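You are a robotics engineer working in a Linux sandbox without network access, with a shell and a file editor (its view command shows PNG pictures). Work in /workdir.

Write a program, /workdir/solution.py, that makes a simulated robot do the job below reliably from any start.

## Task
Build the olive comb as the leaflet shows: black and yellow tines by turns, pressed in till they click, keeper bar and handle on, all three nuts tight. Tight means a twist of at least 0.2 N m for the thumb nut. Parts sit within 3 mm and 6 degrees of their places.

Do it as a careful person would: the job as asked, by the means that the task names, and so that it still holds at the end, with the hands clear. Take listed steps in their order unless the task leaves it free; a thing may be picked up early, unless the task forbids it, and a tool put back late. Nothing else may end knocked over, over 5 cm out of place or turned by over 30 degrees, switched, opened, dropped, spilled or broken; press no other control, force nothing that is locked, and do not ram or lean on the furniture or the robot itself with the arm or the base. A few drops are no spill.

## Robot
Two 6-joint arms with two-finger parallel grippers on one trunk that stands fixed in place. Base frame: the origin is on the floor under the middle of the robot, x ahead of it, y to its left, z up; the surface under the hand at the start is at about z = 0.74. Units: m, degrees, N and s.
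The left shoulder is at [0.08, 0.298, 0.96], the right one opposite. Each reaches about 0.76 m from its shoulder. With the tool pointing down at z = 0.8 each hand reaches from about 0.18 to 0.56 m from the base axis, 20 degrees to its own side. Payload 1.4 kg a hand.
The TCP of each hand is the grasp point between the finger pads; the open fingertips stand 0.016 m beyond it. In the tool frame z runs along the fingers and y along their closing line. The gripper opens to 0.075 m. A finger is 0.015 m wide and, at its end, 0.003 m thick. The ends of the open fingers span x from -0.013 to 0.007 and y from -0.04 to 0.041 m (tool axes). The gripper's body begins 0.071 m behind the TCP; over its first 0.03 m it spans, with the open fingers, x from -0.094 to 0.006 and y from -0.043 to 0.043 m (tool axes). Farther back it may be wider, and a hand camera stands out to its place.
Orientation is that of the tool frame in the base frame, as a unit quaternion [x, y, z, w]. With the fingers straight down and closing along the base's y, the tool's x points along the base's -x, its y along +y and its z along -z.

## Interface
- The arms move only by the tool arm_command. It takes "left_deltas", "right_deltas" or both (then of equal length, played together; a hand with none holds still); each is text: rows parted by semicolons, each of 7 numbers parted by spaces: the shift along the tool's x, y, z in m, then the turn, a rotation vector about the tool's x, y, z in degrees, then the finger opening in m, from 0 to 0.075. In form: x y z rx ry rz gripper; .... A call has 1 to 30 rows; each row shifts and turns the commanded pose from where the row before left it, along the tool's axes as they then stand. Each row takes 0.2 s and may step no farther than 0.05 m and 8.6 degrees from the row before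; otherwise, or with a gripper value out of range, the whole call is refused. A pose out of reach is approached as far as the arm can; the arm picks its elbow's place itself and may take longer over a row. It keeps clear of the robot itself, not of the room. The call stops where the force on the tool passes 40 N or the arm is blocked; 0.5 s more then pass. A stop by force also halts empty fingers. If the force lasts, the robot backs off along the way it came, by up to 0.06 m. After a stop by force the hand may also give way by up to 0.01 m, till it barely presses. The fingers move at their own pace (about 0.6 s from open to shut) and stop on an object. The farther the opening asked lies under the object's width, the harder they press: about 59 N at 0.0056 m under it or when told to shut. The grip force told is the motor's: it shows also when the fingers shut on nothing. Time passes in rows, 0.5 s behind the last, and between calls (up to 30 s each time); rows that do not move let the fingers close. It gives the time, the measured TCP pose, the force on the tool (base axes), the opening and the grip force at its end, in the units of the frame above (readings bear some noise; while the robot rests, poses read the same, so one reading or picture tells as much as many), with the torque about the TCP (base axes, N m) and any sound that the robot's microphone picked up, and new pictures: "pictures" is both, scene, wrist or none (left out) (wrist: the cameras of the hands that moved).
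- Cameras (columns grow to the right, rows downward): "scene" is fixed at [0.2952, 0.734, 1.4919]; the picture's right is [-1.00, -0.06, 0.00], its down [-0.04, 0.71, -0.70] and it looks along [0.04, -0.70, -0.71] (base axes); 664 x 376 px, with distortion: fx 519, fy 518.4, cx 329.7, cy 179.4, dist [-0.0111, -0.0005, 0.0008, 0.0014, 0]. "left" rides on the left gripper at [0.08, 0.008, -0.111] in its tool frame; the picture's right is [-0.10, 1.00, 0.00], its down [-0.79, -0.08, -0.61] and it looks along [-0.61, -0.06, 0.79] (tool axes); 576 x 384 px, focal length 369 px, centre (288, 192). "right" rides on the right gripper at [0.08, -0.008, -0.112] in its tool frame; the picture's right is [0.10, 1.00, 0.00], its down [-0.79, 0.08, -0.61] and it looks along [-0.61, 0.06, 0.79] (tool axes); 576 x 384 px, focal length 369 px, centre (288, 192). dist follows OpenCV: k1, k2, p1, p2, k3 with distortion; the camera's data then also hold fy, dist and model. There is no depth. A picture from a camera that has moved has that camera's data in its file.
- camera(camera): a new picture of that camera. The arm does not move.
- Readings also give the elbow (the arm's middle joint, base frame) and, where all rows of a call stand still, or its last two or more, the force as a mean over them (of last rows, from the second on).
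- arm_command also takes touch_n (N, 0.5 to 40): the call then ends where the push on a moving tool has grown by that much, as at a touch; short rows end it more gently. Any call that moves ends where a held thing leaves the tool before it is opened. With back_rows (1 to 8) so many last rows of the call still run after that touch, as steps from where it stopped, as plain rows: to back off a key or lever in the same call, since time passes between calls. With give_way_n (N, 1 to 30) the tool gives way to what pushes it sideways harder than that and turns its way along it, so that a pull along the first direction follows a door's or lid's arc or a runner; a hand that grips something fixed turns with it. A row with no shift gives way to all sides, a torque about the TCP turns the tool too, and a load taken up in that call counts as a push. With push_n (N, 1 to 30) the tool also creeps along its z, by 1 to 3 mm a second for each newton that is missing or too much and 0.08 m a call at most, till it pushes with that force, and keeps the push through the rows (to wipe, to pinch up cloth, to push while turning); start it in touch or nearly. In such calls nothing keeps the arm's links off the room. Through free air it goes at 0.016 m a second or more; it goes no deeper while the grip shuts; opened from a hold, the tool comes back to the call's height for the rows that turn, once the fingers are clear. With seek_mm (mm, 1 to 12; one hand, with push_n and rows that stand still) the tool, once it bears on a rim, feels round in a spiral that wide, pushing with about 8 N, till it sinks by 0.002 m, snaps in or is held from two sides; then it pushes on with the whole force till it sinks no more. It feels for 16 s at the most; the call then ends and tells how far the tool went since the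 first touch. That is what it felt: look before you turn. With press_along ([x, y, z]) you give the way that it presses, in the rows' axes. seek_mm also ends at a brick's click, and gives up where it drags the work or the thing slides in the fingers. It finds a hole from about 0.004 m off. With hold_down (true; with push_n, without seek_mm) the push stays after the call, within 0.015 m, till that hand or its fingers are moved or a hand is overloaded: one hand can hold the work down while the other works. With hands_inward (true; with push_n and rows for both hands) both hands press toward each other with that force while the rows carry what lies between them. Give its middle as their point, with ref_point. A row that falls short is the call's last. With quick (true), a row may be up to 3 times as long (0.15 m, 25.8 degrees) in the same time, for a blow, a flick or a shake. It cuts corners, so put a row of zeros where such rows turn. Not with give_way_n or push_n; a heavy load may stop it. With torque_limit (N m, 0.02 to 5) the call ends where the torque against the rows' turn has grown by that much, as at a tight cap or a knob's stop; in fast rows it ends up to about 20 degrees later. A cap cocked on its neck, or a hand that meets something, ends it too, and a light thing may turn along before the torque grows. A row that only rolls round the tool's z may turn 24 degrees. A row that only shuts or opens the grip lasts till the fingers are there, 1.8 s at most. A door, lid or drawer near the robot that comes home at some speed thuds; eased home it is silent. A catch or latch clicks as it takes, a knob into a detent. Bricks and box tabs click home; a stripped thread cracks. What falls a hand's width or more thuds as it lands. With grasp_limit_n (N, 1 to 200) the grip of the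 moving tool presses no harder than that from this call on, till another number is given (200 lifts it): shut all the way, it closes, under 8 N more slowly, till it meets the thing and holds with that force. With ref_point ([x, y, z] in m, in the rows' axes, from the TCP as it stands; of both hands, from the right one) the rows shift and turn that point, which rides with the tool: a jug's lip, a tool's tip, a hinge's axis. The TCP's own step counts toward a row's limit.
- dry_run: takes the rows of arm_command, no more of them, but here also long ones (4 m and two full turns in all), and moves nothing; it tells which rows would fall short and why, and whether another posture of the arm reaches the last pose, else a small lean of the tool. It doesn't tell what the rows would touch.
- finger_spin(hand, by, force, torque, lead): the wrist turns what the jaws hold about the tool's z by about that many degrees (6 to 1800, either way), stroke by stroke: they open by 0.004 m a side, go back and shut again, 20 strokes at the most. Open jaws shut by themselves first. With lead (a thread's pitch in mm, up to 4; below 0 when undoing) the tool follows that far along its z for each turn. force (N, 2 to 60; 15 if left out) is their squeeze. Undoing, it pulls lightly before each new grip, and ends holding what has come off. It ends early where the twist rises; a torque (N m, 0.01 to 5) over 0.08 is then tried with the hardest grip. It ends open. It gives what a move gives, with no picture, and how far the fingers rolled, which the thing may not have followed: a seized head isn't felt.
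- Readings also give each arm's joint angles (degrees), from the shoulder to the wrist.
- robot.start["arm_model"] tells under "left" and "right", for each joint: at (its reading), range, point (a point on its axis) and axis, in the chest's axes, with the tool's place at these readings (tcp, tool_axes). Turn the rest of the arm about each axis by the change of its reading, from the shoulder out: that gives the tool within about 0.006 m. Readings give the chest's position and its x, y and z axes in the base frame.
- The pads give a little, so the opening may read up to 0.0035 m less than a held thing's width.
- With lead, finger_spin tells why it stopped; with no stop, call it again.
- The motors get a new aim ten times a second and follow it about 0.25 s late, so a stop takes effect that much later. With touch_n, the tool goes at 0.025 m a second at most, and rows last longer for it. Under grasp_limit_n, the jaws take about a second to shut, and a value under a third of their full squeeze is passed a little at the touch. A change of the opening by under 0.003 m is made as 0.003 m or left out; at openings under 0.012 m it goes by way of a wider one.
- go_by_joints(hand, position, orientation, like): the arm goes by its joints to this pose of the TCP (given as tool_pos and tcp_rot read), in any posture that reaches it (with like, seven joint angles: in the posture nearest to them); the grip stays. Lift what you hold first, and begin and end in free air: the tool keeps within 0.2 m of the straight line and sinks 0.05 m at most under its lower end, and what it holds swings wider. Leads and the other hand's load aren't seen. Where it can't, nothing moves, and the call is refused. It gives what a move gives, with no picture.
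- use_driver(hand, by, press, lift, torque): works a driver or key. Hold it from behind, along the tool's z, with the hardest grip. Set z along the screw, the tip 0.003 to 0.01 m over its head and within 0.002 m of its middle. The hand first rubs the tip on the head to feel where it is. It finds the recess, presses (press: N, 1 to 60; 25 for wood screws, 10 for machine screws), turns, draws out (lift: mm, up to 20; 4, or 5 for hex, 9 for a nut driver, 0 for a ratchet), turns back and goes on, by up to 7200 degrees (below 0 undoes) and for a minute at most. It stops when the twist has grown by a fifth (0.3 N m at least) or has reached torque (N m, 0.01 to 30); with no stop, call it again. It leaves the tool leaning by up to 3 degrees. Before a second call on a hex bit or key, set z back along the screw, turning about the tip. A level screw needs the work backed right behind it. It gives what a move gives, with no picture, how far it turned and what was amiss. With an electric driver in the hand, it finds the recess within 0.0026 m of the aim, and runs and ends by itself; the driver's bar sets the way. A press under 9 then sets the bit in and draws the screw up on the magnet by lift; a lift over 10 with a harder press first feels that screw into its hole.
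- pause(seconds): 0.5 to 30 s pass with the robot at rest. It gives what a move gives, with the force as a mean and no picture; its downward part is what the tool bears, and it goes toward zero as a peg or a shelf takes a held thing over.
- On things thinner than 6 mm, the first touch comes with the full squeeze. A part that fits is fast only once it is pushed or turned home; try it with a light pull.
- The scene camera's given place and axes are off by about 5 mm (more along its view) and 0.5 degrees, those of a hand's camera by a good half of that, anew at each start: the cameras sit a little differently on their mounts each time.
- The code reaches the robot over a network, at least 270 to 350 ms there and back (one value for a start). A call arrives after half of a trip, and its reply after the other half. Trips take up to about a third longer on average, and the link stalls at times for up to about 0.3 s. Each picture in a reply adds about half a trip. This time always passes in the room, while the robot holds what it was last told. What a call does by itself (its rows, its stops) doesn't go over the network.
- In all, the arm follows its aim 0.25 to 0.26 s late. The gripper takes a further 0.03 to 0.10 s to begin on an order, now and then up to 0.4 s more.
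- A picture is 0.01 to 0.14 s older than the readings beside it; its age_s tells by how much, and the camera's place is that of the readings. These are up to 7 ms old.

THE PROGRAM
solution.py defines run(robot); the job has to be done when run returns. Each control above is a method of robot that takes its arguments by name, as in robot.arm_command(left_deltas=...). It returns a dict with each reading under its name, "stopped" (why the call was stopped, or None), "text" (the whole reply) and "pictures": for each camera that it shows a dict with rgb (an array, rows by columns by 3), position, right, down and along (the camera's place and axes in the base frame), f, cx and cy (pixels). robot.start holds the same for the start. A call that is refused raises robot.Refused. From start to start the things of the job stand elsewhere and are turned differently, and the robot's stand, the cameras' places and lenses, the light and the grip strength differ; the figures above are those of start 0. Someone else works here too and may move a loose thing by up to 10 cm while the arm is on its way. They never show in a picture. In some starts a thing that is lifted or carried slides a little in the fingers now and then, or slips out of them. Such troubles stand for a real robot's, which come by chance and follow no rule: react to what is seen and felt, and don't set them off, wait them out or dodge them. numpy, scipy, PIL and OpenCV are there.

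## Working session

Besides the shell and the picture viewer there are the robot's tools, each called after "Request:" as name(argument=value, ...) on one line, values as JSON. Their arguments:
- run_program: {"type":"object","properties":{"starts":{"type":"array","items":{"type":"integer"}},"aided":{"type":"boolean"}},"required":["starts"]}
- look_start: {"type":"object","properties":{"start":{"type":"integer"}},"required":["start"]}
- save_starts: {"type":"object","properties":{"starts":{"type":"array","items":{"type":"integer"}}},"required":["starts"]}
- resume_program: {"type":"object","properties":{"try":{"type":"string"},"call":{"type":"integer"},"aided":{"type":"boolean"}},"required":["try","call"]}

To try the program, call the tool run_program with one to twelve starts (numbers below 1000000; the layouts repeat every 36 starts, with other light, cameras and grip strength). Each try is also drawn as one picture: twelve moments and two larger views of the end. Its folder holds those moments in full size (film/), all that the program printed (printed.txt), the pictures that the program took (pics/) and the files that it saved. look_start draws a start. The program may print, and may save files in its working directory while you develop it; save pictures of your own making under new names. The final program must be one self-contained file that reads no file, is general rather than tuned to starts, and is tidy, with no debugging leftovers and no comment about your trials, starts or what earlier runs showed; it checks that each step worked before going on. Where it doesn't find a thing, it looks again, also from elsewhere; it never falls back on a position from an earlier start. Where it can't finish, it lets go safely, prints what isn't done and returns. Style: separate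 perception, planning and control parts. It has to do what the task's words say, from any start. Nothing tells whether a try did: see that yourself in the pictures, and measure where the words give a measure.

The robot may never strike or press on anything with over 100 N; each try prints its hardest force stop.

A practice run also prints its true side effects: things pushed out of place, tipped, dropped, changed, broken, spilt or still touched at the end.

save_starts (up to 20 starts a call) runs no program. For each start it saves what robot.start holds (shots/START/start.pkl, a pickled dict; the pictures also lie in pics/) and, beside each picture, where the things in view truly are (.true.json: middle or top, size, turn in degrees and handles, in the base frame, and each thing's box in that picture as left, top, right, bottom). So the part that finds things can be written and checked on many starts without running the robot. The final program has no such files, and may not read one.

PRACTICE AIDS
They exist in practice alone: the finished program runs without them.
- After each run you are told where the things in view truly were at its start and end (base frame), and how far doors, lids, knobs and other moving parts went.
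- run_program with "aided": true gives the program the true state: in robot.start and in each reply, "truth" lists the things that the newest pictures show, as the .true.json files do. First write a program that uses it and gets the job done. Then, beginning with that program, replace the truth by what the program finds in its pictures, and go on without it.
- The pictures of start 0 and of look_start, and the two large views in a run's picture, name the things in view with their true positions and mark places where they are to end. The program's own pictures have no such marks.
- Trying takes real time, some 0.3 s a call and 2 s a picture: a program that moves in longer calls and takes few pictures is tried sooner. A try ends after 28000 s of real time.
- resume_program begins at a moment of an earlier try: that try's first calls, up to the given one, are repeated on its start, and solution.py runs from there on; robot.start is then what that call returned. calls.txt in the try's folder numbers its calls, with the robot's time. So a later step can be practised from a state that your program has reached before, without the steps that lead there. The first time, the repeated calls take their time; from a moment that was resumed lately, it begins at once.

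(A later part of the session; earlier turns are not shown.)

```bash
cd /workdir && sed -n 1,420p src/c_perception.py
```

```text
# =============================================================================================
# Perception: pictures
# =============================================================================================

def ramp(values, low, high):
    return np.clip((values - low) / (high - low), 0, 1)


def sample(image, pixels):
    """The image at a two-dimensional array of pixel places."""
    pixels = pixels.astype(np.float32)
    return cv2.remap(image, pixels[..., 0], pixels[..., 1], cv2.INTER_LINEAR,
                     borderMode=cv2.BORDER_REPLICATE)


class View:
    """One picture, with a map for each look, and masks of what the camera's own hand hides and of
    what hand and load cover."""

    def __init__(self, camera, picture):
        self.camera = camera
        self.focal = np.array([picture["f"], picture.get("fy", picture["f"])])
        self.centre = np.array([picture["cx"], picture["cy"]]) - 0.5
        rgb = np.asarray(picture["rgb"], np.float32)
        if picture.get("dist") is not None:
            lens = np.c_[np.diag([*self.focal, 1])[:, :2], [*self.centre, 1]]
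            rgb = cv2.undistort(rgb, lens, np.asarray(picture["dist"], float))
        self.rgb = cv2.GaussianBlur(rgb, (0, 0), 0.6)
        self.hidden, self.covered = np.zeros((2, *rgb.shape[:2]), np.uint8)
        self.eye = self.colour = self.maps = None

    def pixels(self, points):
        """Where points, given in the camera's frame, show."""
        return points[..., :2] / np.maximum(points[..., 2:], 1e-3) * self.focal + self.centre

    def lookup(self, image, pixels, outside=0):
        """The image at the nearest pixels, and `outside` near and beyond its rim."""
        size = np.array(image.shape[1::-1])
        inside = ((pixels > 2) & (pixels < size - 3)).all(-1)
        index = np.clip(pixels + 0.5, 0, size - 1).astype(int)
        return np.where(inside, image[index[..., 1], index[..., 0]], outside)

    def shows(self, pixels):
        return self.lookup(self.hidden, pixels, 1) == 0

    def paint(self, mask, polygon):
        cv2.fillPoly(mask, [self.pixels(polygon).clip(-5000, 5000).round().astype(np.int32)], 1)

    def hide_fingers(self, mount, gap):
        finger = np.vstack([[0.006, 0.033, -0.075], FINGER_OUTLINE, [-0.075, 0.002, -0.065]])
        slides = np.array(rectangle(0.007, -0.2, -0.05, 0.05, -0.062))
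        for polygon in (*((finger + [0, gap / 2, 0]) * [1, s, 1] for s in (1, -1)), slides):
            self.paint(self.hidden, apply(inverse(mount), polygon))
        self.hidden = cv2.dilate(self.hidden, np.ones((7, 7), np.uint8))
        self.covered |= self.hidden

    def cover(self, shape, in_camera):
        for solid in shape.solids:
            corners = apply(in_camera, solid.corners)
            rim = cv2.convexHull(self.pixels(corners).astype(np.float32), returnPoints=False)
            self.paint(self.covered, corners[rim.ravel()])

    def classify(self, eye):
        """Balance the colours on the table's top, and work out the map of each look."""
        self.eye = eye
        spots = np.array(grid(np.arange(0.3, 0.75, 0.01), np.arange(-0.55, 0.45, 0.01), [TABLE_Z]))
        pixels = self.pixels(apply(inverse(eye), spots))
        pixels = pixels[self.shows(pixels)].astype(int)
        seen = self.rgb[pixels[:, 1], pixels[:, 0]]
        if len(seen) < 100:
            seen = self.rgb[::6, ::6].reshape(-1, 3)
        pale = (seen.max(1) > 85) & (seen.max(1) < 248) & (seen.min(1) > 0.5 * seen.max(1))
        self.colour = self.rgb / np.maximum(np.median(seen[pale] if pale.any() else seen, 0), 1)
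        red, green, blue = cv2.split(self.colour)
        total, top = red + green + blue + 0.15, self.colour.max(2)
        redness, yellowness = (red - green) / total, (green - blue) / total
        greenness = (green - np.maximum(red, 0.7 * red + 0.3 * blue)) / np.minimum(total, 1.8)
        self.maps = {
            ORANGE: ramp(redness, 0.08, 0.28),
            GREEN: ramp(greenness, 0.03, 0.14),
            YELLOW: ramp(yellowness, 0.14, 0.3) * ramp(redness, 0.2, 0.12),
            BLACK: ramp(top, 0.75, 0.3),
            METAL: ramp(-yellowness, 0.01, 0.04) * ramp(top, 0.6, 0.85),
            WOOD: ramp(redness + yellowness, 0.02, 0.12) * ramp(redness, 0.22, 0.14),
            REDDISH: ramp(redness, 0.03, 0.11),
            BRIGHT: ramp(blue, 0, 2),
            DARK: ramp(top, 1.5, 0),
            CREASE: total / 3,
        }

    def shows_table(self, spots):
        """For those of these spots that are in view, whether they have the table's colour."""
        pixels = self.pixels(apply(inverse(self.eye), spots))
        colours = sample(self.colour, pixels[None])[0][self.shows(pixels)]
        return colours.min(1) > np.maximum(0.6, 0.86 * colours.max(1))

    def find_edges(self, pixels, normals, looks, reach):
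        """How far along its normal each expected edge shows, and whether it does at all."""
        steps = np.arange(-reach.max() - 2, reach.max() + 2.01, 0.5)
        lines = pixels[:, None] + normals[:, None] * steps[:, None]
        profile = np.zeros(lines.shape[:2])
        for look in np.unique(looks):
            profile[looks == look] = sample(self.maps[look], lines[looks == look])
        fall = -7 * gaussian_filter1d(profile, 2, axis=1, order=1, mode="nearest")
        fall[looks == CREASE] = abs(fall[looks == CREASE])
        fall *= ((fall >= np.roll(fall, 1, 1)) & (fall > np.roll(fall, -1, 1))
                 & (abs(steps) <= reach[:, None]) & self.shows(lines))
        best = (fall / (1 + (steps / reach[:, None])**2)).argmax(1)
        found = fall[np.arange(len(best)), best] > 0.15

        fine = np.arange(-2.5, 2.51, 0.25)
        places = steps[best][:, None] + fine
        colours = sample(self.colour, pixels[:, None] + normals[:, None] * places[..., None])
        contrast = colours[:, -3:].mean(1) - colours[:, :3].mean(1)
        slope = np.clip(np.diff((colours * contrast[:, None]).sum(2), axis=1), 0, None)**2 + 1e-12
        return (slope * (places[:, 1:] - 0.125)).sum(1) / slope.sum(1), found

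    def colour_score(self, probes, poses):
        """How well the colours agree with a thing's probes, for each of its possible poses."""
        in_camera = (inverse(self.eye) @ poses).astype(np.float32)
        score = np.zeros(len(poses))
        for points, look, weight in probes:
            pixels = self.pixels(apply(in_camera, points.astype(np.float32)))
            doubt = 0.3 if weight > 0 else 0.1
            image = np.where(self.covered, doubt, self.maps[look])
            score += weight * self.lookup(image, pixels, doubt).mean(1)
        return score / sum(weight for _, _, weight in probes if weight > 0)


def fit_mount(side, shots):
    """The camera's pose on its hand, from the outline of the fingers in (view, gap) pairs."""
    counts = [14, 8, 3, 5, 14]
    piece = np.repeat(np.arange(len(counts)), counts)
    share = np.concatenate([(np.arange(n) + 1.5) / (n + 2) for n in counts])[:, None]
    greys = [view.rgb.mean(2) for view, _ in shots]

    def outline(error, view, gap):
        to_camera = inverse(CAMERA_MOUNT[side] @ nudge(error))
        pixels, normals = [], []
        for s in (1, -1):
            corners = view.pixels(apply(to_camera, (FINGER_OUTLINE + [0, gap / 2, 0]) * [1, s, 1]))
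            along = np.diff(corners, axis=0)[piece]
            pixels.append(corners[piece] + share * along)
            normals.append(s * unit(along[:, ::-1] * [-1, 1]))
        return np.vstack(pixels), np.vstack(normals)

    def contrast(error):
        total = 0.0
        for (view, gap), grey in zip(shots, greys):
            pixels, normals = outline(error, view, gap)
            inside, outside = sample(grey, np.array([pixels - 3 * normals, pixels + 3 * normals]))
            total += np.clip(outside - inside, -50, 50).sum()
        return total

    across = np.arange(-7, 7.1, 1.0)
    error = max((np.r_[np.array(offset) * MM, 0, 0, 0]
                 for offset in grid(across, across, range(-9, 10, 3))), key=contrast)
    prior = np.diag(1 / np.array([4 * MM] * 3 + [0.25 * DEG] * 3)**2)
    for reach in (6, 5, 4, 3, 3, 3):
        steps = np.arange(-reach, reach + 0.01, 0.25)
        stiffness, pull = prior.copy(), -prior @ error
        for (view, gap), grey in zip(shots, greys):
            pixels, normals = outline(error, view, gap)
            rise = np.diff(sample(grey, pixels[:, None] + normals[:, None] * steps[:, None]))
            crest = np.clip(rise - rise.max(1, keepdims=True) / 2, 0, None) + 1e-9
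            miss = crest @ (steps[1:] - 0.125) / crest.sum(1)
            weight = (rise.max(1) > 3) / (1 + (4 * miss / reach)**2)**2
            slopes = np.array([((outline(error + step, view, gap)[0] - pixels) * normals).sum(1)
                               for step in np.eye(6) * 1e-5]) / 1e-5
            stiffness += (slopes * weight) @ slopes.T
            pull += (slopes * weight) @ miss
        error = error + np.linalg.solve(stiffness, pull)
    return CAMERA_MOUNT[side] @ nudge(error)


# =============================================================================================
# Perception: what is where
# =============================================================================================

def spread(across, up, tilt, yaw):
    """Standard deviations of a pose, given in millimetres and degrees."""
    return np.array([across * MM, across * MM, up * MM, tilt * DEG, tilt * DEG, yaw * DEG])


# What an arm's readings may be off by: its base, its joints' zeros, its sag, its tool, a rest that
# holds only near the present posture, and the play in its first joint.
BASE, ZEROS, SAG, TOOL, LOCAL, PLAY = (slice(a, b) for a, b
                                       in itertools.pairwise((0, 6, 12, 14, 20, 26, 27)))
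ARM_SPREAD = np.r_[spread(12, 6, 1, 0.3), np.array([0.5, 1, 1, 3.5, 2.5, 3, 0.1, 0.1]) * DEG,
                   spread(1.5, 1.5, 0.3, 0.3), spread(0.7, 0.7, 0.15, 0.15), 0.09 * DEG]
BACKLASH = 0.08 * DEG


@dataclass
class Edges:
    """Expected edge points, each in the frame of the thing that owns it."""
    owners: np.ndarray
    points: np.ndarray
    outward: np.ndarray
    looks: np.ndarray
    slack: np.ndarray           # pixels by which the true edge may differ from its drawing


@dataclass
class Match:
    """How many of a thing's edge points were in view, and how many of them showed."""
    expected: int = 0
    shown: int = 0

    def __add__(self, other):
        return Match(self.expected + other.expected, self.shown + other.shown)

    @property
    def share(self):
        return self.shown / max(self.expected, 1)


class World:
    """A Kalman filter over the poses of the things and the errors of arms and cameras.

    A thing's pose counts from its parent: a hand, another thing, or None for the room.
    """

    def __init__(self, scene_picture):
        axes = [scene_picture[key] for key in ("right", "down", "along")]
        self.scene_as_told = from_axes(axes, scene_picture["position"])
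        self.mount = dict(CAMERA_MOUNT)
        self.joints, self.gap, self.block = {}, {}, {}
        self.table = None       # two corners of what is known to be table
        self.mishaps = []       # tool poses that did not work out
        size = 0
        for name in (*SIDES, "scene", *SHAPES):
            self.block[name] = size + np.arange(len(ARM_SPREAD) if name in SIDES else 6)
            size += len(self.block[name])
        self.covariance = np.zeros((size, size))
        self.start_over()

    def start_over(self):
        self.parent, self.place = {}, {}
        self.errors = {side: np.zeros(len(ARM_SPREAD)) for side in SIDES}
        self.covariance *= 0
        for side in SIDES:
            self.loosen(side, ARM_SPREAD)
        self.put("scene", self.scene_as_told, spread(5, 10, 0.5, 0.5))

    def fork(self):
        """A copy to try things on."""
        return copy.deepcopy(self)

    def adopt(self, other):
        self.__dict__.update(other.fork().__dict__)

    # ---- things

    def things(self):
        return [name for name in SHAPES if name in self.place]

    def loose_parts(self):
        """The parts that lie about, and have still to go onto the head."""
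        return [name for name in self.things()
                if self.parent[name] is None and name not in ("head", "rack", "leaflet")]

    def family(self, name):
        """The thing, or hand, and all that rides on it."""
        riders = [other for other in self.things() if self.parent[other] == name]
        return [name] + [member for rider in riders for member in self.family(rider)]

    def put(self, name, place, deviations=np.zeros(6), parent=None):
        self.parent[name], self.place[name] = parent, place
        self.covariance[self.block[name]] = self.covariance[:, self.block[name]] = 0
        self.loosen(name, deviations)

    def loosen(self, name, deviations):
        block = self.block[name]
        self.covariance[block, block] += deviations**2

    def loosen_about(self, name, frame, deviations):
        """Allow for shifts along, and turns about, the axes of a frame in the room."""
        slopes = np.linalg.solve(frame_twists(self.pose(name)), frame_twists(frame)) * deviations
        self.covariance[np.ix_(self.block[name], self.block[name])] += slopes @ slopes.T

    def jostle(self, name, deviations):
        """Allow for shifts and turns of a thing on the table."""
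        self.loosen_about(name, shift(*self.pose(name)[:3, 3]),
                          deviations * [1, 1, 1, 1, 1, name not in NUTS])

    def clasp(self, name, side, hold, deviations):
        """Let a thing ride in a hand, whose pads centre it and square it to their faces."""
        off = self.relative(name, side) @ hold
        in_hand = shift(off[0, 3], 0, off[2, 3]) @ turn(y=rotation_vector(off)[1]) @ inverse(hold)
        self.put(name, in_hand, parent=side)
        self.loosen_about(name, self.pose(side), deviations)

    def held(self, side):
        """The thing in a hand, or None."""
        return next((name for name in self.things() if self.parent[name] == side), None)

    def forget(self, name):
        for member in self.family(name):
            self.place.pop(member, None)
            self.parent.pop(member, None)

    def pose(self, name):
        """The pose of a thing, or of a hand's tool, in the room."""
        if name is None:
            return np.eye(4)
        if name in SIDES:
            return self.arm_frames(name, self.joints[name])[-1]
        return self.pose(self.parent[name]) @ self.place[name]

    def relative(self, name, frame):
        return inverse(self.pose(frame)) @ self.pose(name)

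    def shape(self, name):
        return hand_shape(round(self.gap[name] / MM)) if name in SIDES else SHAPES[name]

    def eye(self, camera):
        return self.pose(camera) @ self.mount.get(camera, np.eye(4))

    # ---- arms

    def read_arm(self, side, joints, gap):
        """Take an arm's new reading; the farther it has moved, the less its local errors hold."""
        moved = joints - self.joints.get(side, joints)
        self.joints[side], self.gap[side] = joints, gap
        self.fade(side, LOCAL, 0.98 * np.exp(-length(moved) / 0.6), 0)
        self.fade(side, PLAY, np.exp(-abs(moved[0]) / (3 * BACKLASH)),
                  -BACKLASH * np.sign(moved[0]))

    def fade(self, side, part, keep, towards):
        block = self.block[side][part]
        self.errors[side][part] = keep * self.errors[side][part] + (1 - keep) * towards
        self.covariance[block] *= keep
        self.covariance[:, block] *= keep
        self.covariance[block, block] += (1 - keep**2) * ARM_SPREAD[part]**2

    def joint_errors(self, side, joints):
        out = np.zeros_like(joints) + self.errors[side][ZEROS]
        out[..., :1] += self.errors[side][PLAY]
        out[..., 1:3] += self.errors[side][SAG] * sag_loads(joints)
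        return out

    def arm_frames(self, side, joints):
        """Where the links and the tool truly are when the joints read like this."""
        errors = self.errors[side]
        frames = link_frames(joints + self.joint_errors(side, joints))
        frames[-1] = frames[-1] @ nudge(errors[TOOL] + errors[LOCAL])
        return ARM_BASE[side] @ nudge(errors[BASE]) @ frames

    def joints_for(self, side, tools):
        """The readings at which the tool truly has these poses, and the reach left over."""
        errors = self.errors[side]
        joints, spare = solve_joints(inverse(ARM_BASE[side] @ nudge(errors[BASE])) @ tools
                                     @ inverse(nudge(errors[TOOL] + errors[LOCAL])))
        return joints - self.joint_errors(side, joints - errors[ZEROS]), spare

    # ---- filtering

    def twists(self, name):
        """How a thing or hand moves in the room with each entry of the state (6 x n)."""
        if name is None:
            return np.zeros((6, len(self.covariance)))
        if name not in SIDES:
            out = self.twists(self.parent[name])
            out[:, self.block[name]] = frame_twists(self.pose(name))
            return out
        frames = self.arm_frames(name, self.joints[name])
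        hinges, tool = joint_twists(frames), frame_twists(frames[-1])
        out = self.twists(None)
        out[:, self.block[name]] = np.hstack([
            frame_twists(ARM_BASE[name] @ shift(*self.errors[name][:3])), hinges,
            hinges[:, 1:3] * sag_loads(self.joints[name]), tool, tool, hinges[:, :1]])
        return out

    def correct(self, change):
        for side in SIDES:
            self.errors[side] = self.errors[side] + change[self.block[side]]
        for name in self.place:
            self.place[name] = self.place[name] @ nudge(change[self.block[name]])

    def expected_edges(self, view, names):
        """The edge points of these things that nothing hides from the view."""
        eye = self.eye(view.camera)
        spacing = (2.5 if view.camera == "scene" else 4) / view.focal[0]
        parts = []
        for name in names:
            frame, shape = self.pose(name), SHAPES[name]
            points, outward, edges = shape.outline((inverse(frame) @ eye)[:3, 3], spacing)
            parts.append((np.full(len(points), name), points, outward, shape.looks[edges],
                          shape.is_loop[edges], apply(frame, points), outward @ frame[:3, :3].T))
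        columns = [np.concatenate(column) for column in zip(*parts)]
        keep = view.shows(view.pixels(apply(inverse(eye), columns[5])))
        owners, points, outward, looks, is_loop, spots, ways = (c[keep] for c in columns)
        keep = np.ones(len(spots), bool)
        distance = length(spots - eye[:3, 3])
        bodies = [(name, inverse(self.pose(name))) for name in (*self.things(), *SIDES)
                  if name != view.camera]
        for pixels in (0.3, 2.5):
            aside = pixels * distance / view.focal[0]
            beside = spots + ways * aside[:, None]
            for name, to_body in bodies:
                share, look = self.shape(name).cast((to_body @ eye)[:3, 3], apply(to_body, beside))
                allowed = np.where(is_loop & (owners == name), 5 * MM + 2 * aside, MM + aside)
                keep &= (1 - share) * distance < allowed
                dark_on_dark = (looks == BLACK) & (name in SIDES)
                keep &= np.isinf(share) | ~((look == looks) | dark_on_dark)
        slack = np.where(looks == GREEN, NUT_LOBES, 0.15 * MM) * view.focal[0] / distance
        return Edges(owners[keep], points[keep], outward[keep], looks[keep], slack[keep])

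    def project(self, view, edges):
        """The edges' pixels and normals, and how the state moves them along these normals."""
        eye = self.eye(view.camera)
        spots, ways = np.zeros_like(edges.points), np.zeros_like(edges.points)
        groups = [(str(name), edges.owners == name) for name in np.unique(edges.owners)]
        for name, own in groups:
            frame = self.pose(name)
            spots[own] = apply(frame, edges.points[own])
            ways[own] = edges.outward[own] @ frame[:3, :3].T
        seen = apply(inverse(eye), spots)
        normals = unit((ways @ eye[:3, :3])[:, :2])
```

```bash
cd /workdir && sed -n 421,900p src/c_perception.py
```

```text
        pulls = np.c_[normals, -(normals * seen[:, :2]).sum(1) / seen[:, 2]]
        pulls = (pulls * view.focal[0] / seen[:, 2:]) @ eye[:3, :3].T
        wrenches = np.c_[pulls, np.cross(spots, pulls)]
        slopes, of_camera = np.zeros((len(spots), len(self.covariance))), self.twists(view.camera)
        for name, own in groups:
            slopes[own] = wrenches[own] @ (self.twists(name) - of_camera)
        return view.pixels(seen), normals, slopes

    def absorb(self, slopes, misses, weights, so_far):
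        """One step of the iterated update. Returns the whole change and the covariance after it."""
        weighted = slopes.T * weights
        after = np.linalg.solve(np.eye(len(so_far)) + self.covariance @ (weighted @ slopes),
                                self.covariance)
        total = after @ (weighted @ (misses + slopes @ so_far))
        self.correct(total - so_far)
        return total, (after + after.T) / 2

    def fit(self, view, names, like=None):
        """Update the state from the edges of these things. Returns a Match for each of them.

        With `like`, another world, the search for the edges begins where that one has them.
        """
        matches = {name: Match() for name in names}
        change = np.zeros(len(self.covariance))
        edges = (like or self).expected_edges(view, names)
        if len(edges.points) < 8:
            return matches
        if like:
            goal = like.project(view, edges)[0]
            for _ in range(3):
                pixels, normals, slopes = self.project(view, edges)
                change, _ = self.absorb(slopes, ((goal - pixels) * normals).sum(1),
                                        np.full(len(goal), 0.3 / len(goal)), change)
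        pixels, normals, slopes = self.project(view, edges)
        doubt = np.sqrt(((slopes @ self.covariance) * slopes).sum(1).clip(0))
        widest = np.clip(3 * doubt, 3, 6 if view.camera == "scene" else 22)
        for stage, share in enumerate((1, 0.7, 0.4, 0.22, 0.1, 0)):
            if stage == 3:
                edges, old = self.expected_edges(view, names), edges
                if len(edges.points) < 8:
                    return matches
                of_thing = {name: widest[old.owners == name].max(initial=3) for name in names}
                widest = np.array([of_thing[name] for name in edges.owners])
                pixels, normals, slopes = self.project(view, edges)
            reach = 1.8 + 1.5 * edges.slack + (widest - 2) * share
            offsets, found = view.find_edges(pixels, normals, edges.looks, reach)
            found &= (reach < 9) | ~np.isin(edges.looks, (CREASE, DARK))    # these come in rows
            goal = pixels + normals * offsets[:, None]
            for softness in (0.7, 0.4, 0.3):
                misses = ((goal - pixels) * normals).sum(1)
                weights = found / (1 + (misses / (softness * reach))**2)**2 / (0.6 * reach)**2
                change, after = self.absorb(slopes, misses, weights, change)
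                pixels, normals, slopes = self.project(view, edges)
        self.covariance = after
        shown = found & (abs(((goal - pixels) * normals).sum(1)) < 1.4 + edges.slack)
        for name in names:
            own = edges.owners == name
            matches[name] = Match(int(own.sum()), int(shown[own].sum()))
        return matches


# =============================================================================================
# Perception: finding things
# =============================================================================================

WORK_AREA = ((0.15, 0.9), (-0.8, 0.65))
JUST_FOUND = spread(40, 0.1, 0.02, 15)
NUDGED = spread(8, 0, 0, 4)
TOUCHED = spread(1.5, 0, 0, 0.6)
SEATED = spread(0.3, 0.2, 0.3, 0)
GRIPPED = np.array([0.7 * MM, 0.2 * MM, 0.7 * MM, 0.3 * DEG, 0.8 * DEG, 0.3 * DEG])
SLID = np.array([4 * MM, 0, 4 * MM, 0, 8 * DEG, 0])


def probes_of(world, name):
    """The colour probes of a thing and its riders, in the thing's frame."""
    return [(apply(world.relative(member, name), points), look, weight)
            for member in world.family(name) for points, look, weight in SHAPES[member].probes]


def likely_poses(world, view, name, area, count):
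    """The poses on the table, within an area, at which the colours speak for the thing."""
    probes = probes_of(world, name)
    (points, look, _), lying = probes[0], LYING[name]
    step = 4 * MM if name in TINES else 8 * MM
    middle = apply(lying, points).mean(0)
    xs, ys = (np.arange(*span, step) for span in area)
    spots = np.array(grid(xs, ys, [TABLE_Z + middle[2]]))
    widened = cv2.dilate(np.maximum(view.maps[look], 0.45 * view.covered), np.ones((5, 5)))
    strength = view.lookup(widened, view.pixels(apply(inverse(view.eye), spots)))
    if "bar" in world.family(name)[1:]:     # the bar hides the head's middle
        strength = cv2.dilate(strength.reshape(len(xs), -1), np.ones((9, 9))).ravel()
    order = np.argsort(-strength)[:2500]
    spots = spots[order[strength[order] > 0.4]]
    if not len(spots):
        return []
    yaw_step = (360 if name in NUTS else 6) * DEG
    about_middle = shift(-middle[0], -middle[1]) @ lying

    def score(places):
        return view.colour_score(probes, on_table(*places.T) @ about_middle)

    places = np.array([(x, y, yaw) for x, y, _ in spots for yaw in np.arange(0, 6.28, yaw_step)])
    scores = score(places)
    steps = np.array(grid(*[np.linspace(-1, 1, 5)] * 3)) * [step, step, yaw_step % (2 * np.pi)]
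    found = []
    while len(found) < count and scores.max() > 0.25:
        best = places[scores.argmax()]
        scores[(length(places[:, :2] - best[:2]) < 25 * MM)
               & (abs(wrap(places[:, 2] - best[2])) < 30 * DEG)] = -1
        for scale in (1, 0.4):
            near = score(best + scale * steps)
            best = best + scale * steps[near >= near.max() - 0.01].mean(0)
        found.append((near.max(), on_table(*best) @ about_middle))
    return sorted(found, key=lambda item: -item[0])


def fitted(world, view, name, rounds):
    """A fork of the world with a thing and its riders fitted to the view, and how they match."""
    trial = None
    for _ in range(rounds):
        like, trial = trial, world.fork()
        match = sum(trial.fit(view, trial.family(name), like).values(), Match())
    return trial, match


def is_sound(name, match):
    return match.share > 0.6 and match.shown >= (10 if name in (*NUTS, *TINES) else 30)


def displacement(name, before, after):
    """How far a thing's corners have moved between two poses, at most."""
    return length(apply(after - before, SHAPES[name].corners)).max()


def miscount(world, view):
    """By how far along its row of holes the bar is mistaken, to judge by where the row ends."""
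    signs = np.zeros(2 * len(SOCKET_X) - 1)
    for first in (0, len(SOCKET_X) - 1):
        trial = world.fork()
        trial.place["bar"] = world.place["bar"] @ shift(SOCKET_X[first])
        edges = trial.expected_edges(view, ["bar"])
        pixels, normals, _ = trial.project(view, edges)
        for index, x in enumerate(SOCKET_X, first):
            rim = (edges.looks == DARK) & (abs(edges.points[:, 0] - x) < 8 * MM)
            if rim.sum() >= 6:
                signs[index] = view.find_edges(pixels[rim], normals[rim], edges.looks[rim],
                                               np.full(rim.sum(), 1.5))[1].mean() - 0.35
    doubt = 0.15 * (SOCKET_X != 0) + abs(SOCKET_X)
    return SOCKET_X[np.argmax(np.convolve(signs, np.ones(len(SOCKET_X)), "valid") - doubt)]


def accept(world, trial, view, name):
    world.adopt(trial)
    if name == "bar":
        world.place[name] = world.place[name] @ shift(miscount(world, view))


def track(world, view, name):
    """Bring a thing's pose up to date, also if it was nudged or has slid in the fingers.

    Tells whether it shows about where it should, or None if the view leaves that open.
    """
    trial, match = fitted(world, view, name, 2)
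    if match.share < 0.85:
        loose, parent = world.fork(), world.parent[name]
        if parent in SIDES:
            loose.loosen_about(name, world.pose(parent), SLID)
        else:
            loose.jostle(name, NUDGED)
        other, better = fitted(loose, view, name, 3)
        if better.share > match.share + 0.12 and better.shown > match.shown + 8:
            trial, match = other, better
    if is_sound(name, match):
        accept(world, trial, view, name)
        return True
    return False if match.expected >= 20 and match.share < 0.3 else None


def height_over_seat(world, view, name, seat):
    """How far above its seat on the head a part shows, or None if it does not show there."""
    loose = world.fork()
    loose.put(name, seat, SEATED + spread(0, 4, 0 if name in NUTS else 1, 0), "head")
    trial, match = fitted(loose, view, name, 3)
    heights = apply(trial.place[name] - seat, SHAPES[name].corners)[:, 2]
    return heights.max() if is_sound(name, match) else None


def candidates(world, views, name, area):
    """Likely poses of a thing on the table, the best first, but for those of the other nuts."""
    taken = [world.pose(nut)[:2, 3] for nut in NUTS
             if name in NUTS and nut != name and nut in world.place]
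    found = [item for view in views
             for item in likely_poses(world, view, name, area, 3 + len(taken))]
    return [place for score, place in sorted(found, key=lambda item: -item[0])
            if score > (0.7 if name in NUTS else 0.5)
            and all(length(place[:2, 3] - spot) > 22 * MM for spot in taken)]


def recognise(world, view, name, near, unmoved=False):
    """Search the view for a thing that lies on the table somewhere near a pose.

    If it is known to be unmoved, the place where it shows tells what the arm is off by.
    """
    fits = []
    area = [(x - 0.14, x + 0.14) for x in near[:2, 3]]
    for place in candidates(world, [view], name, area):
        trial = world.fork()
        trial.put(name, place)
        trial.jostle(name, JUST_FOUND)
        trial, match = fitted(trial, view, name, 3)
        if is_sound(name, match):
            fits.append((match.shown / (match.expected + 10) - displacement(name, near, place) / 2,
                         trial))
    if not fits:
        return False
    best = max(fits, key=lambda item: item[0])[1]
    if unmoved:
        world.fit(view, world.family(name), best)
    else:
        accept(world, best, view, name)
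    return True


def find_leaflet(world, views):
    """Note the leaflet, which faces the robot from behind the head, to keep clear of it."""
    world.put("leaflet", np.eye(4))
    area = ((world.pose("head")[0, 3], 1.1), WORK_AREA[1])
    found = [(score, place) for view in views
             for score, place in likely_poses(world, view, "leaflet", area, 5)
             if score > 0.4 and place[0, 1] > 0.7]
    world.forget("leaflet")
    if found:
        world.put("leaflet", max(found, key=lambda item: item[0])[1])
    return bool(found)


def find_table(world, views):
    """Note how far the table reaches for sure: under all things, and beside them if it shows."""
    under = np.vstack([apply(world.pose(name), SHAPES[name].corners) for name in world.things()])
    world.table = (under[:, :2].min(0), under[:, :2].max(0))
    for corner, outward in zip(world.table, (-1, 1)):
        strip = np.array(grid(world.table[0][0] + np.arange(0.02, 0.25, 0.01),
                              corner[1] + outward * np.arange(0.1, 0.15, 0.01), [TABLE_Z]))
        bare = np.concatenate([view.shows_table(strip) for view in views])
        if len(bare) > 30 and bare.mean() > 0.75:
            corner[1] += outward * 0.11
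```

```bash
cd /workdir && cat src/d_planning.py src/f_control.py
```

```text
# =============================================================================================
# Planning: reach, room and paths
# =============================================================================================

OPEN = 75 * MM
TRAVEL_Z = TABLE_Z + 130 * MM   # only the leaflet stands higher
LIFT = 20 * MM                  # a way between things begins and ends straight up by this much
PLINTH = np.array([0.182, 0.43, 0.867])     # the upper front corners of what the arms stand on
BULK = np.array([[-17, 0, -9], [-38, 0, -73], [80, 0, -115]]) * MM      # fingers, body, camera
OFF_PLINTH = np.array([44, 73, 23]) * MM
OFF_SHOULDER = np.array([150, 150, 110]) * MM
SCANT, AMPLE = 3 * MM, 14 * MM  # reserves of reach


def bearing(side, point):
    """The heading from an arm's base to a point."""
    return np.arctan2(point[1] - ARM_BASE[side][1, 3], point[0] - ARM_BASE[side][0, 3])


def nearer_side(point):
    return min(SIDES, key=lambda side: length(point[:2] - ARM_BASE[side][:2, 3]))


def body_room(side, joints):
    """How much nearer to the robot's own body the hand may come in these postures."""
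    spots = apply(ARM_BASE[side] @ link_frames(joints)[-1], BULK)
    return np.minimum(length((abs(spots) - PLINTH).clip(0)) - OFF_PLINTH,
                      length(spots[..., :2] - ARM_BASE[side][:2, 3]) - OFF_SHOULDER).min(-1)


def effort(world, side, tools, reserve):
    """How awkward tool poses are for an arm; infinite within a reserve of its limits."""
    joints, spare = map(np.array, world.joints_for(side, tools))
    near = (spare > 0) & (tools[..., 0, 3] < 0.42)
    spare[near] = np.minimum(spare[near], body_room(side, joints[near]))
    to_stops = np.minimum(joints - JOINT_LOW, JOINT_HIGH - joints).min(-1)
    possible = (spare > reserve) & (to_stops / DEG > np.minimum(reserve / MM, 6))
    cost = (3 * ramp(spare, 30 * MM, 0)**2 + 0.3 * (joints[..., 4] / (30 * DEG))**2
            + 0.2 * (joints[..., 5] / (60 * DEG))**2)
    for mishap in world.mishaps:
        cost = cost + 3 * np.exp(-(((tools - mishap) * [1.5, 1.5, 1.5, 25])**2).sum((-1, -2)))
    return np.where(possible, cost, np.inf)


def in_reach(world, side, tools, reserve):
    return np.isfinite(effort(world, side, tools, reserve))


def obstacles(world, without=()):
    """Points on all the things but these."""
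    return np.vstack([apply(world.pose(name), SHAPES[name].cloud) for name in world.things()
                      if name not in without] + [np.zeros((1, 3))])


def room(shape, frame, points, enough=15 * MM):
    """How far a shape at this pose keeps from these points, up to what is enough."""
    local = apply(inverse(frame), points)
    near = (local > shape.corners.min(0) - enough) & (local < shape.corners.max(0) + enough)
    return shape.distance(local[near.all(1)]).min(initial=enough)


def is_clear(world, side, tools, margin=12 * MM):
    """Whether a hand and its load keep away from all other things at all these tool poses."""
    bodies = [(world.shape(name), world.relative(name, side)) for name in world.family(side)]
    points = obstacles(world, world.family(side))
    return all(room(shape, tool @ place, points, margin) >= margin
               for tool in tools for shape, place in bodies)


def raised(world, side, tool, height):
    """The tool pose lifted till hand and load are above a height, and drawn in till in reach."""
    bulk = np.vstack([apply(world.relative(name, side), world.shape(name).corners)
                      for name in world.family(side)])
    tool = shift(z=max(0, height - apply(tool, bulk)[:, 2].min())) @ tool
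    inward = unit(ARM_BASE[side][:2, 3] - tool[:2, 3])
    tools = np.array([shift(*(inward * drawn * MM)) @ tool
                      for drawn in sorted(range(-120, 121, 3), key=abs)])
    return tools[in_reach(world, side, tools, SCANT / 2).argmax()]


def straight_path(world, side, start, goal):
    """The joint readings along a straight way, without those at its start."""
    way = max(length(goal[:3, 3] - start[:3, 3]),
              0.15 * length(rotation_vector(inverse(start) @ goal)))
    shares = np.linspace(0, 1, int(way / (4 * MM)) + 2)[1:]
    return world.joints_for(side, between(start, goal, shares))[0]


def travel_path(world, side, goal, least):
    """The joint readings along three legs: up, across at the lowest clear height, and down."""
    def climb(tool, height):
        top = raised(world, side, tool, height)[2, 3] - tool[2, 3]
        top = max(top, 0 if is_clear(world, side, [tool]) else LIFT)
        return [raised(world, side, shift(z=z) @ tool, 0) for z in np.linspace(0, top, 8)]

    for height in [*np.arange(least, TRAVEL_Z, 20 * MM), TRAVEL_Z, TRAVEL_Z + 60 * MM]:
        up, down = climb(world.pose(side), height), climb(goal, height)[::-1]
        ends = world.joints_for(side, np.array([up[-1], down[0]]))[0]
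        count = int(abs(ends[1] - ends[0]).max() / (3 * DEG)) + 3
        across = [raised(world, side, world.arm_frames(side, joints)[-1], height)
                  for joints in np.linspace(*ends, count)]
        if is_clear(world, side, across, np.interp(count, [5, 12], [12 * MM, 24 * MM])):
            break
    return [world.joints_for(side, np.array(leg))[0] for leg in (up[1:], across, [*down[:-1], goal])]


def paced(path, stride):
    """Postures along a path, at most a stride of the tool apart, easing in and out."""
    tools = np.array([link_frames(joints)[-1] for joints in path])
    steps = inverse(tools[:-1]) @ tools[1:]
    passed = np.r_[0, np.cumsum(np.maximum(length(steps[:, :3, 3]),
                                           0.3 * length(rotation_vector(steps))) + 1e-9)]
    for count in itertools.count(1):
        rank = np.arange(count)
        strides = stride * np.minimum(1, np.minimum(0.3 * (rank + 1), 0.1 * (count - rank)**1.5))
        if strides.sum() >= passed[-1]:
            marks = np.cumsum(strides) * passed[-1] / strides.sum()
            return np.transpose([np.interp(marks, passed, column) for column in path.T])


def viewpoint(world, side, point, distance, roll=0.0):
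    """A tool pose from which the hand's camera sees a point past the fingers, or None."""
    for farther, lean in itertools.product((0, 0.05, 0.1, 0.16, 0.24), (0, 12, -12, 24, 36, -24)):
        sight = CAMERA_MOUNT[side] @ shift(*(unit(np.array([0, -0.3, 1])) * (distance + farther)))
        tool = (shift(*point) @ leaning(bearing(side, point) + roll, lean * DEG)
                @ shift(*-sight[:3, 3]))
        if (tool[2, 3] > TRAVEL_Z + 20 * MM and in_reach(world, side, tool, 20 * MM)
                and is_clear(world, side, [tool], 30 * MM)):
            return raised(world, side, tool, TRAVEL_Z)
    return None


def stand_off(world, side, tool, back, aside=0.0):
    """A clear tool pose short of this one, from which the camera sees where the tool will go."""
    towards_base = np.sign((ARM_BASE[side][:3, 3] - tool[:3, 3]) @ tool[:3, 1])
    for distance in np.arange(back, 0.2, 15 * MM):
        off = raised(world, side, tool @ shift(y=aside * towards_base, z=-distance), 0)
        if is_clear(world, side, [off]):
            break
    return off


def parking(side):
    outward = np.sign(ARM_BASE[side][1, 3])
    return shift(0.2, outward * 0.5, 1.0) @ leaning(outward * 55 * DEG, 0)


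# =============================================================================================
# Control
# =============================================================================================

STIFFNESS = np.array([80, 80, 80, 40, 10, 10.0])    # N m per radian that a joint is off its aim
FULL_GRIP = 200


class Lead:
    """Learns how far each joint's aim has to be ahead of the posture that is wanted: by a bias that
    wanders, and by the joint's friction, the way that it last moved."""

    def __init__(self):
        self.way = np.zeros(6)
        self.terms = np.tile([0.0, 1.0], (6, 1))
        self.covariance = np.tile(np.diag([0.5 * DEG, 0.5])**2, (6, 1, 1))

    def factors(self, joints):
        friction = np.array([0.12, 0.05 + 0.035 * abs(sag_loads(joints)[0]), 0.15, 0.1, 0.15, 0.2])
        return np.c_[np.ones(6), self.way * friction * DEG]

    def aims(self, now, path):
        out = []
        for joints in path:
            moving = abs(joints - now) > 0.04 * DEG
            self.way = np.where(moving, np.sign(joints - now), self.way)
            now = np.where(moving, joints, now)
            out.append(joints + (self.terms * self.factors(joints)).sum(1))
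        return out

    def doubt(self, angle):
        self.covariance[:, 0, 0] += angle**2

    def learn(self, wanted, reached):
        factors = self.factors(wanted)
        shared = np.einsum("nij,nj->ni", self.covariance, factors)
        gain = shared / ((shared * factors).sum(1, keepdims=True) + (0.08 * DEG)**2)
        self.covariance -= gain[:, :, None] * shared[:, None]
        self.terms = np.clip(self.terms + gain * np.clip(wanted - reached, -DEG, DEG)[:, None],
                             [-3 * DEG, 0], [3 * DEG, 3])


def rows_through(aims, quick):
    """The shifts and turns that lead from aim to aim, none of them longer than a row may be."""
    rows = []
    for start, end in itertools.pairwise(link_frames(joints)[-1] for joints in aims):
        step = inverse(start) @ end
        size = max(length(step[:3, 3]) / 0.049, length(rotation_vector(step)) / (8.55 * DEG))
        tools = between(start, end, np.linspace(0, 1, int(size / (3 if quick else 1)) + 2))
        steps = inverse(tools[:-1]) @ tools[1:]
        rows += list(np.c_[steps[:, :3, 3], rotation_vector(steps) / DEG])
    return rows


class Arms:
    """Turns joint paths into rows, and hands the readings on to the world."""

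    def __init__(self, robot, world):
        self.robot, self.world = robot, world
        self.reply = None
        self.take_readings(robot.start)
        self.aim = dict(world.joints)
        self.lead = {side: Lead() for side in SIDES}
        self.opening = dict.fromkeys(SIDES, OPEN)
        self.clicks = 0

    def take_readings(self, reply):
        self.reply = reply
        for side in SIDES:
            angles = np.delete(reply[f"{side}_joint angles"], 2)
            coarse = link_frames((angles - READING_ZEROS) * READING_SIGNS[side] * DEG)[-1]
            rotation = Rotation.from_quat(reply[f"{side}_tcp_rot"]).as_matrix() + coarse[:3, :3]
            tool = from_axes(rotation.T, reply[f"{side}_tool_pos"])
            self.world.read_arm(side, solve_joints(inverse(ARM_BASE[side]) @ tool)[0],
                                reply[f"{side}_finger_gap"])

    def view(self, camera, reply=None):
        view = View(camera, (reply or self.robot.camera(camera=camera))["pictures"][camera])
        if camera in SIDES:
            mount, load = self.world.mount[camera], self.world.held(camera)
            view.hide_fingers(mount, self.world.gap[camera])
            if load:
                view.cover(SHAPES[load], inverse(mount) @ self.world.place[load])
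        view.classify(self.world.eye(camera))
        return view

    def play(self, side, aims, **options):
        """Send an arm through these aims. Tells whether nothing stopped it."""
        rows = rows_through([self.aim[side], *aims], options.get("quick"))
        for first in range(0, len(rows), 30):
            text = "; ".join(" ".join(f"{value:.6f}" for value in (*row, self.opening[side]))
                             for row in rows[first:first + 30])
            self.take_readings(self.robot.arm_command(**{f"{side}_deltas": text}, **options))
            self.clicks += any(sound in self.reply["text"] for sound in ("snap", "click"))
            if self.reply["stopped"] or "out of reach" in self.reply["text"]:
                self.aim[side] = self.world.joints[side]
                self.lead[side].terms[:, 0] = 0
                self.lead[side].doubt(0.5 * DEG)
                self.mind_load(side)
                return False
        self.aim[side] = aims[-1]
        self.mind_load(side)
        return True

    def mind_load(self, side):
        name = self.world.held(side)
        if name and self.world.gap[side] < 0.5 * GRIPS[name].widths.min():
            x, y, _ = self.world.pose(name)[:3, 3]
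            self.world.put(name, on_table(x, y, 0) @ LYING[name])
            raise Lost(name)

    def follow(self, side, path, free=True, **options):
        """Play a path. If it ends in free air, learn from the miss."""
        start, lead = self.world.joints[side], self.lead[side]
        lead.doubt((0.06 + 0.4 * length(path[-1] - start)) * DEG)
        arrived = self.play(side, lead.aims(start, path), **options)
        if arrived and free:
            lead.learn(path[-1], self.world.joints[side])
        return arrived

    def check(self, side, goal):
        lowest = apply(goal, self.world.shape(side).corners)[:, 2].min()
        if lowest < TABLE_Z - 6 * MM or not in_reach(self.world, side, goal, 0):
            raise Trouble(f"the {side} arm cannot go where it should")

    def park(self, side):
        if length(self.world.pose(side)[:3, 3] - parking(side)[:3, 3]) > 60 * MM:
            self.travel(side, parking(side), alone=False)

    def travel(self, side, goal, least=TRAVEL_Z, alone=True):
        """Go over the things to a pose, no lower than a height, with the other arm out of the way."""
        self.check(side, goal)
        if alone:
            self.park(OTHER[side])
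        path = [self.world.joints[side]]
        for leg, stride in zip(travel_path(self.world, side, goal, least), (24, 38, 16)):
            if abs(leg[-1] - path[-1]).max() > 0.02 * DEG:
                path += list(paced(np.vstack([path[-1], leg]), stride * MM))
        if not self.follow(side, path[1:] or path):
            raise Trouble(f"the {side} arm was stopped on its way")

    def glide(self, side, goal, stride=8 * MM, **options):
        """Move the tool in a straight line."""
        self.check(side, goal)
        path = straight_path(self.world, side, self.world.pose(side), goal)
        return self.follow(side, paced(np.vstack([self.world.joints[side], path]), stride), **options)

    def miss(self, side, goal, point=np.zeros(3)):
        """How far a point that rides with the tool is from where it would be at a goal."""
        return (apply(self.world.pose(side), point[None]) - apply(goal, point[None]))[0]

    def settle(self, side, goal, within, point=np.zeros(3)):
        """Bring the tool to a pose, till a point that rides with it is where it should be."""
        for _ in range(5):
            if length(self.miss(side, goal, point) * [1, 1, 0.4]) < within:
                break
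            self.glide(side, goal)

    def touch_down(self, side):
        """Let the tool sink till it, or what it holds, meets something."""
        tool = self.world.pose(side)
        self.glide(side, shift(z=TABLE_Z + 22 * MM - tool[2, 3]) @ tool, free=False, touch_n=6)

    def set_fingers(self, side, opening, squeeze=FULL_GRIP):
        self.opening[side] = opening
        self.lead[side].doubt(0.2 * DEG)        # the load may change
        self.play(side, [self.aim[side]] * 2, grasp_limit_n=squeeze)

    def leverage(self, side, joints, point):
        """How far the aim has to be ahead for each newton of a push down at a point."""
        twists, down = joint_twists(self.world.arm_frames(side, joints)), np.array([0, 0, -1.0])
        return twists.T @ np.r_[down, np.cross(point, down)] / STIFFNESS

    def press(self, side, point, force):
        """Push straight down at a point and ease off again."""
        ahead = force * self.leverage(side, self.world.joints[side], point)
        shares = (0.15, 0.3, 0.45, 0.6, 0.75, 0.9, 1, 1, 1, 0.75, 0.5, 0.25, 0.1, 0)
        self.play(side, [self.aim[side] + share * ahead for share in shares])

    def bear_down(self, side, tools, point, forces, **options):
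        """Go through tool poses, and push down at a point with one force, or one for each."""
        path = self.world.joints_for(side, np.array(tools))[0]
        forces = np.broadcast_to(forces, len(path))
        aims = self.lead[side].aims(self.world.joints[side], path)
        return self.play(side, [aim + force * self.leverage(side, joints, point)
                                for aim, joints, force in zip(aims, path, forces)], **options)

    def twist(self, side, point):
        """The torque (N m) that the hand puts on what it holds, clockwise round a point."""
        lever = self.world.pose(side)[:3, 3] - point
        return (self.reply[f"{side}_ft_torque"]
                + np.cross(lever, self.reply[f"{side}_contact_force"]))[2]
```

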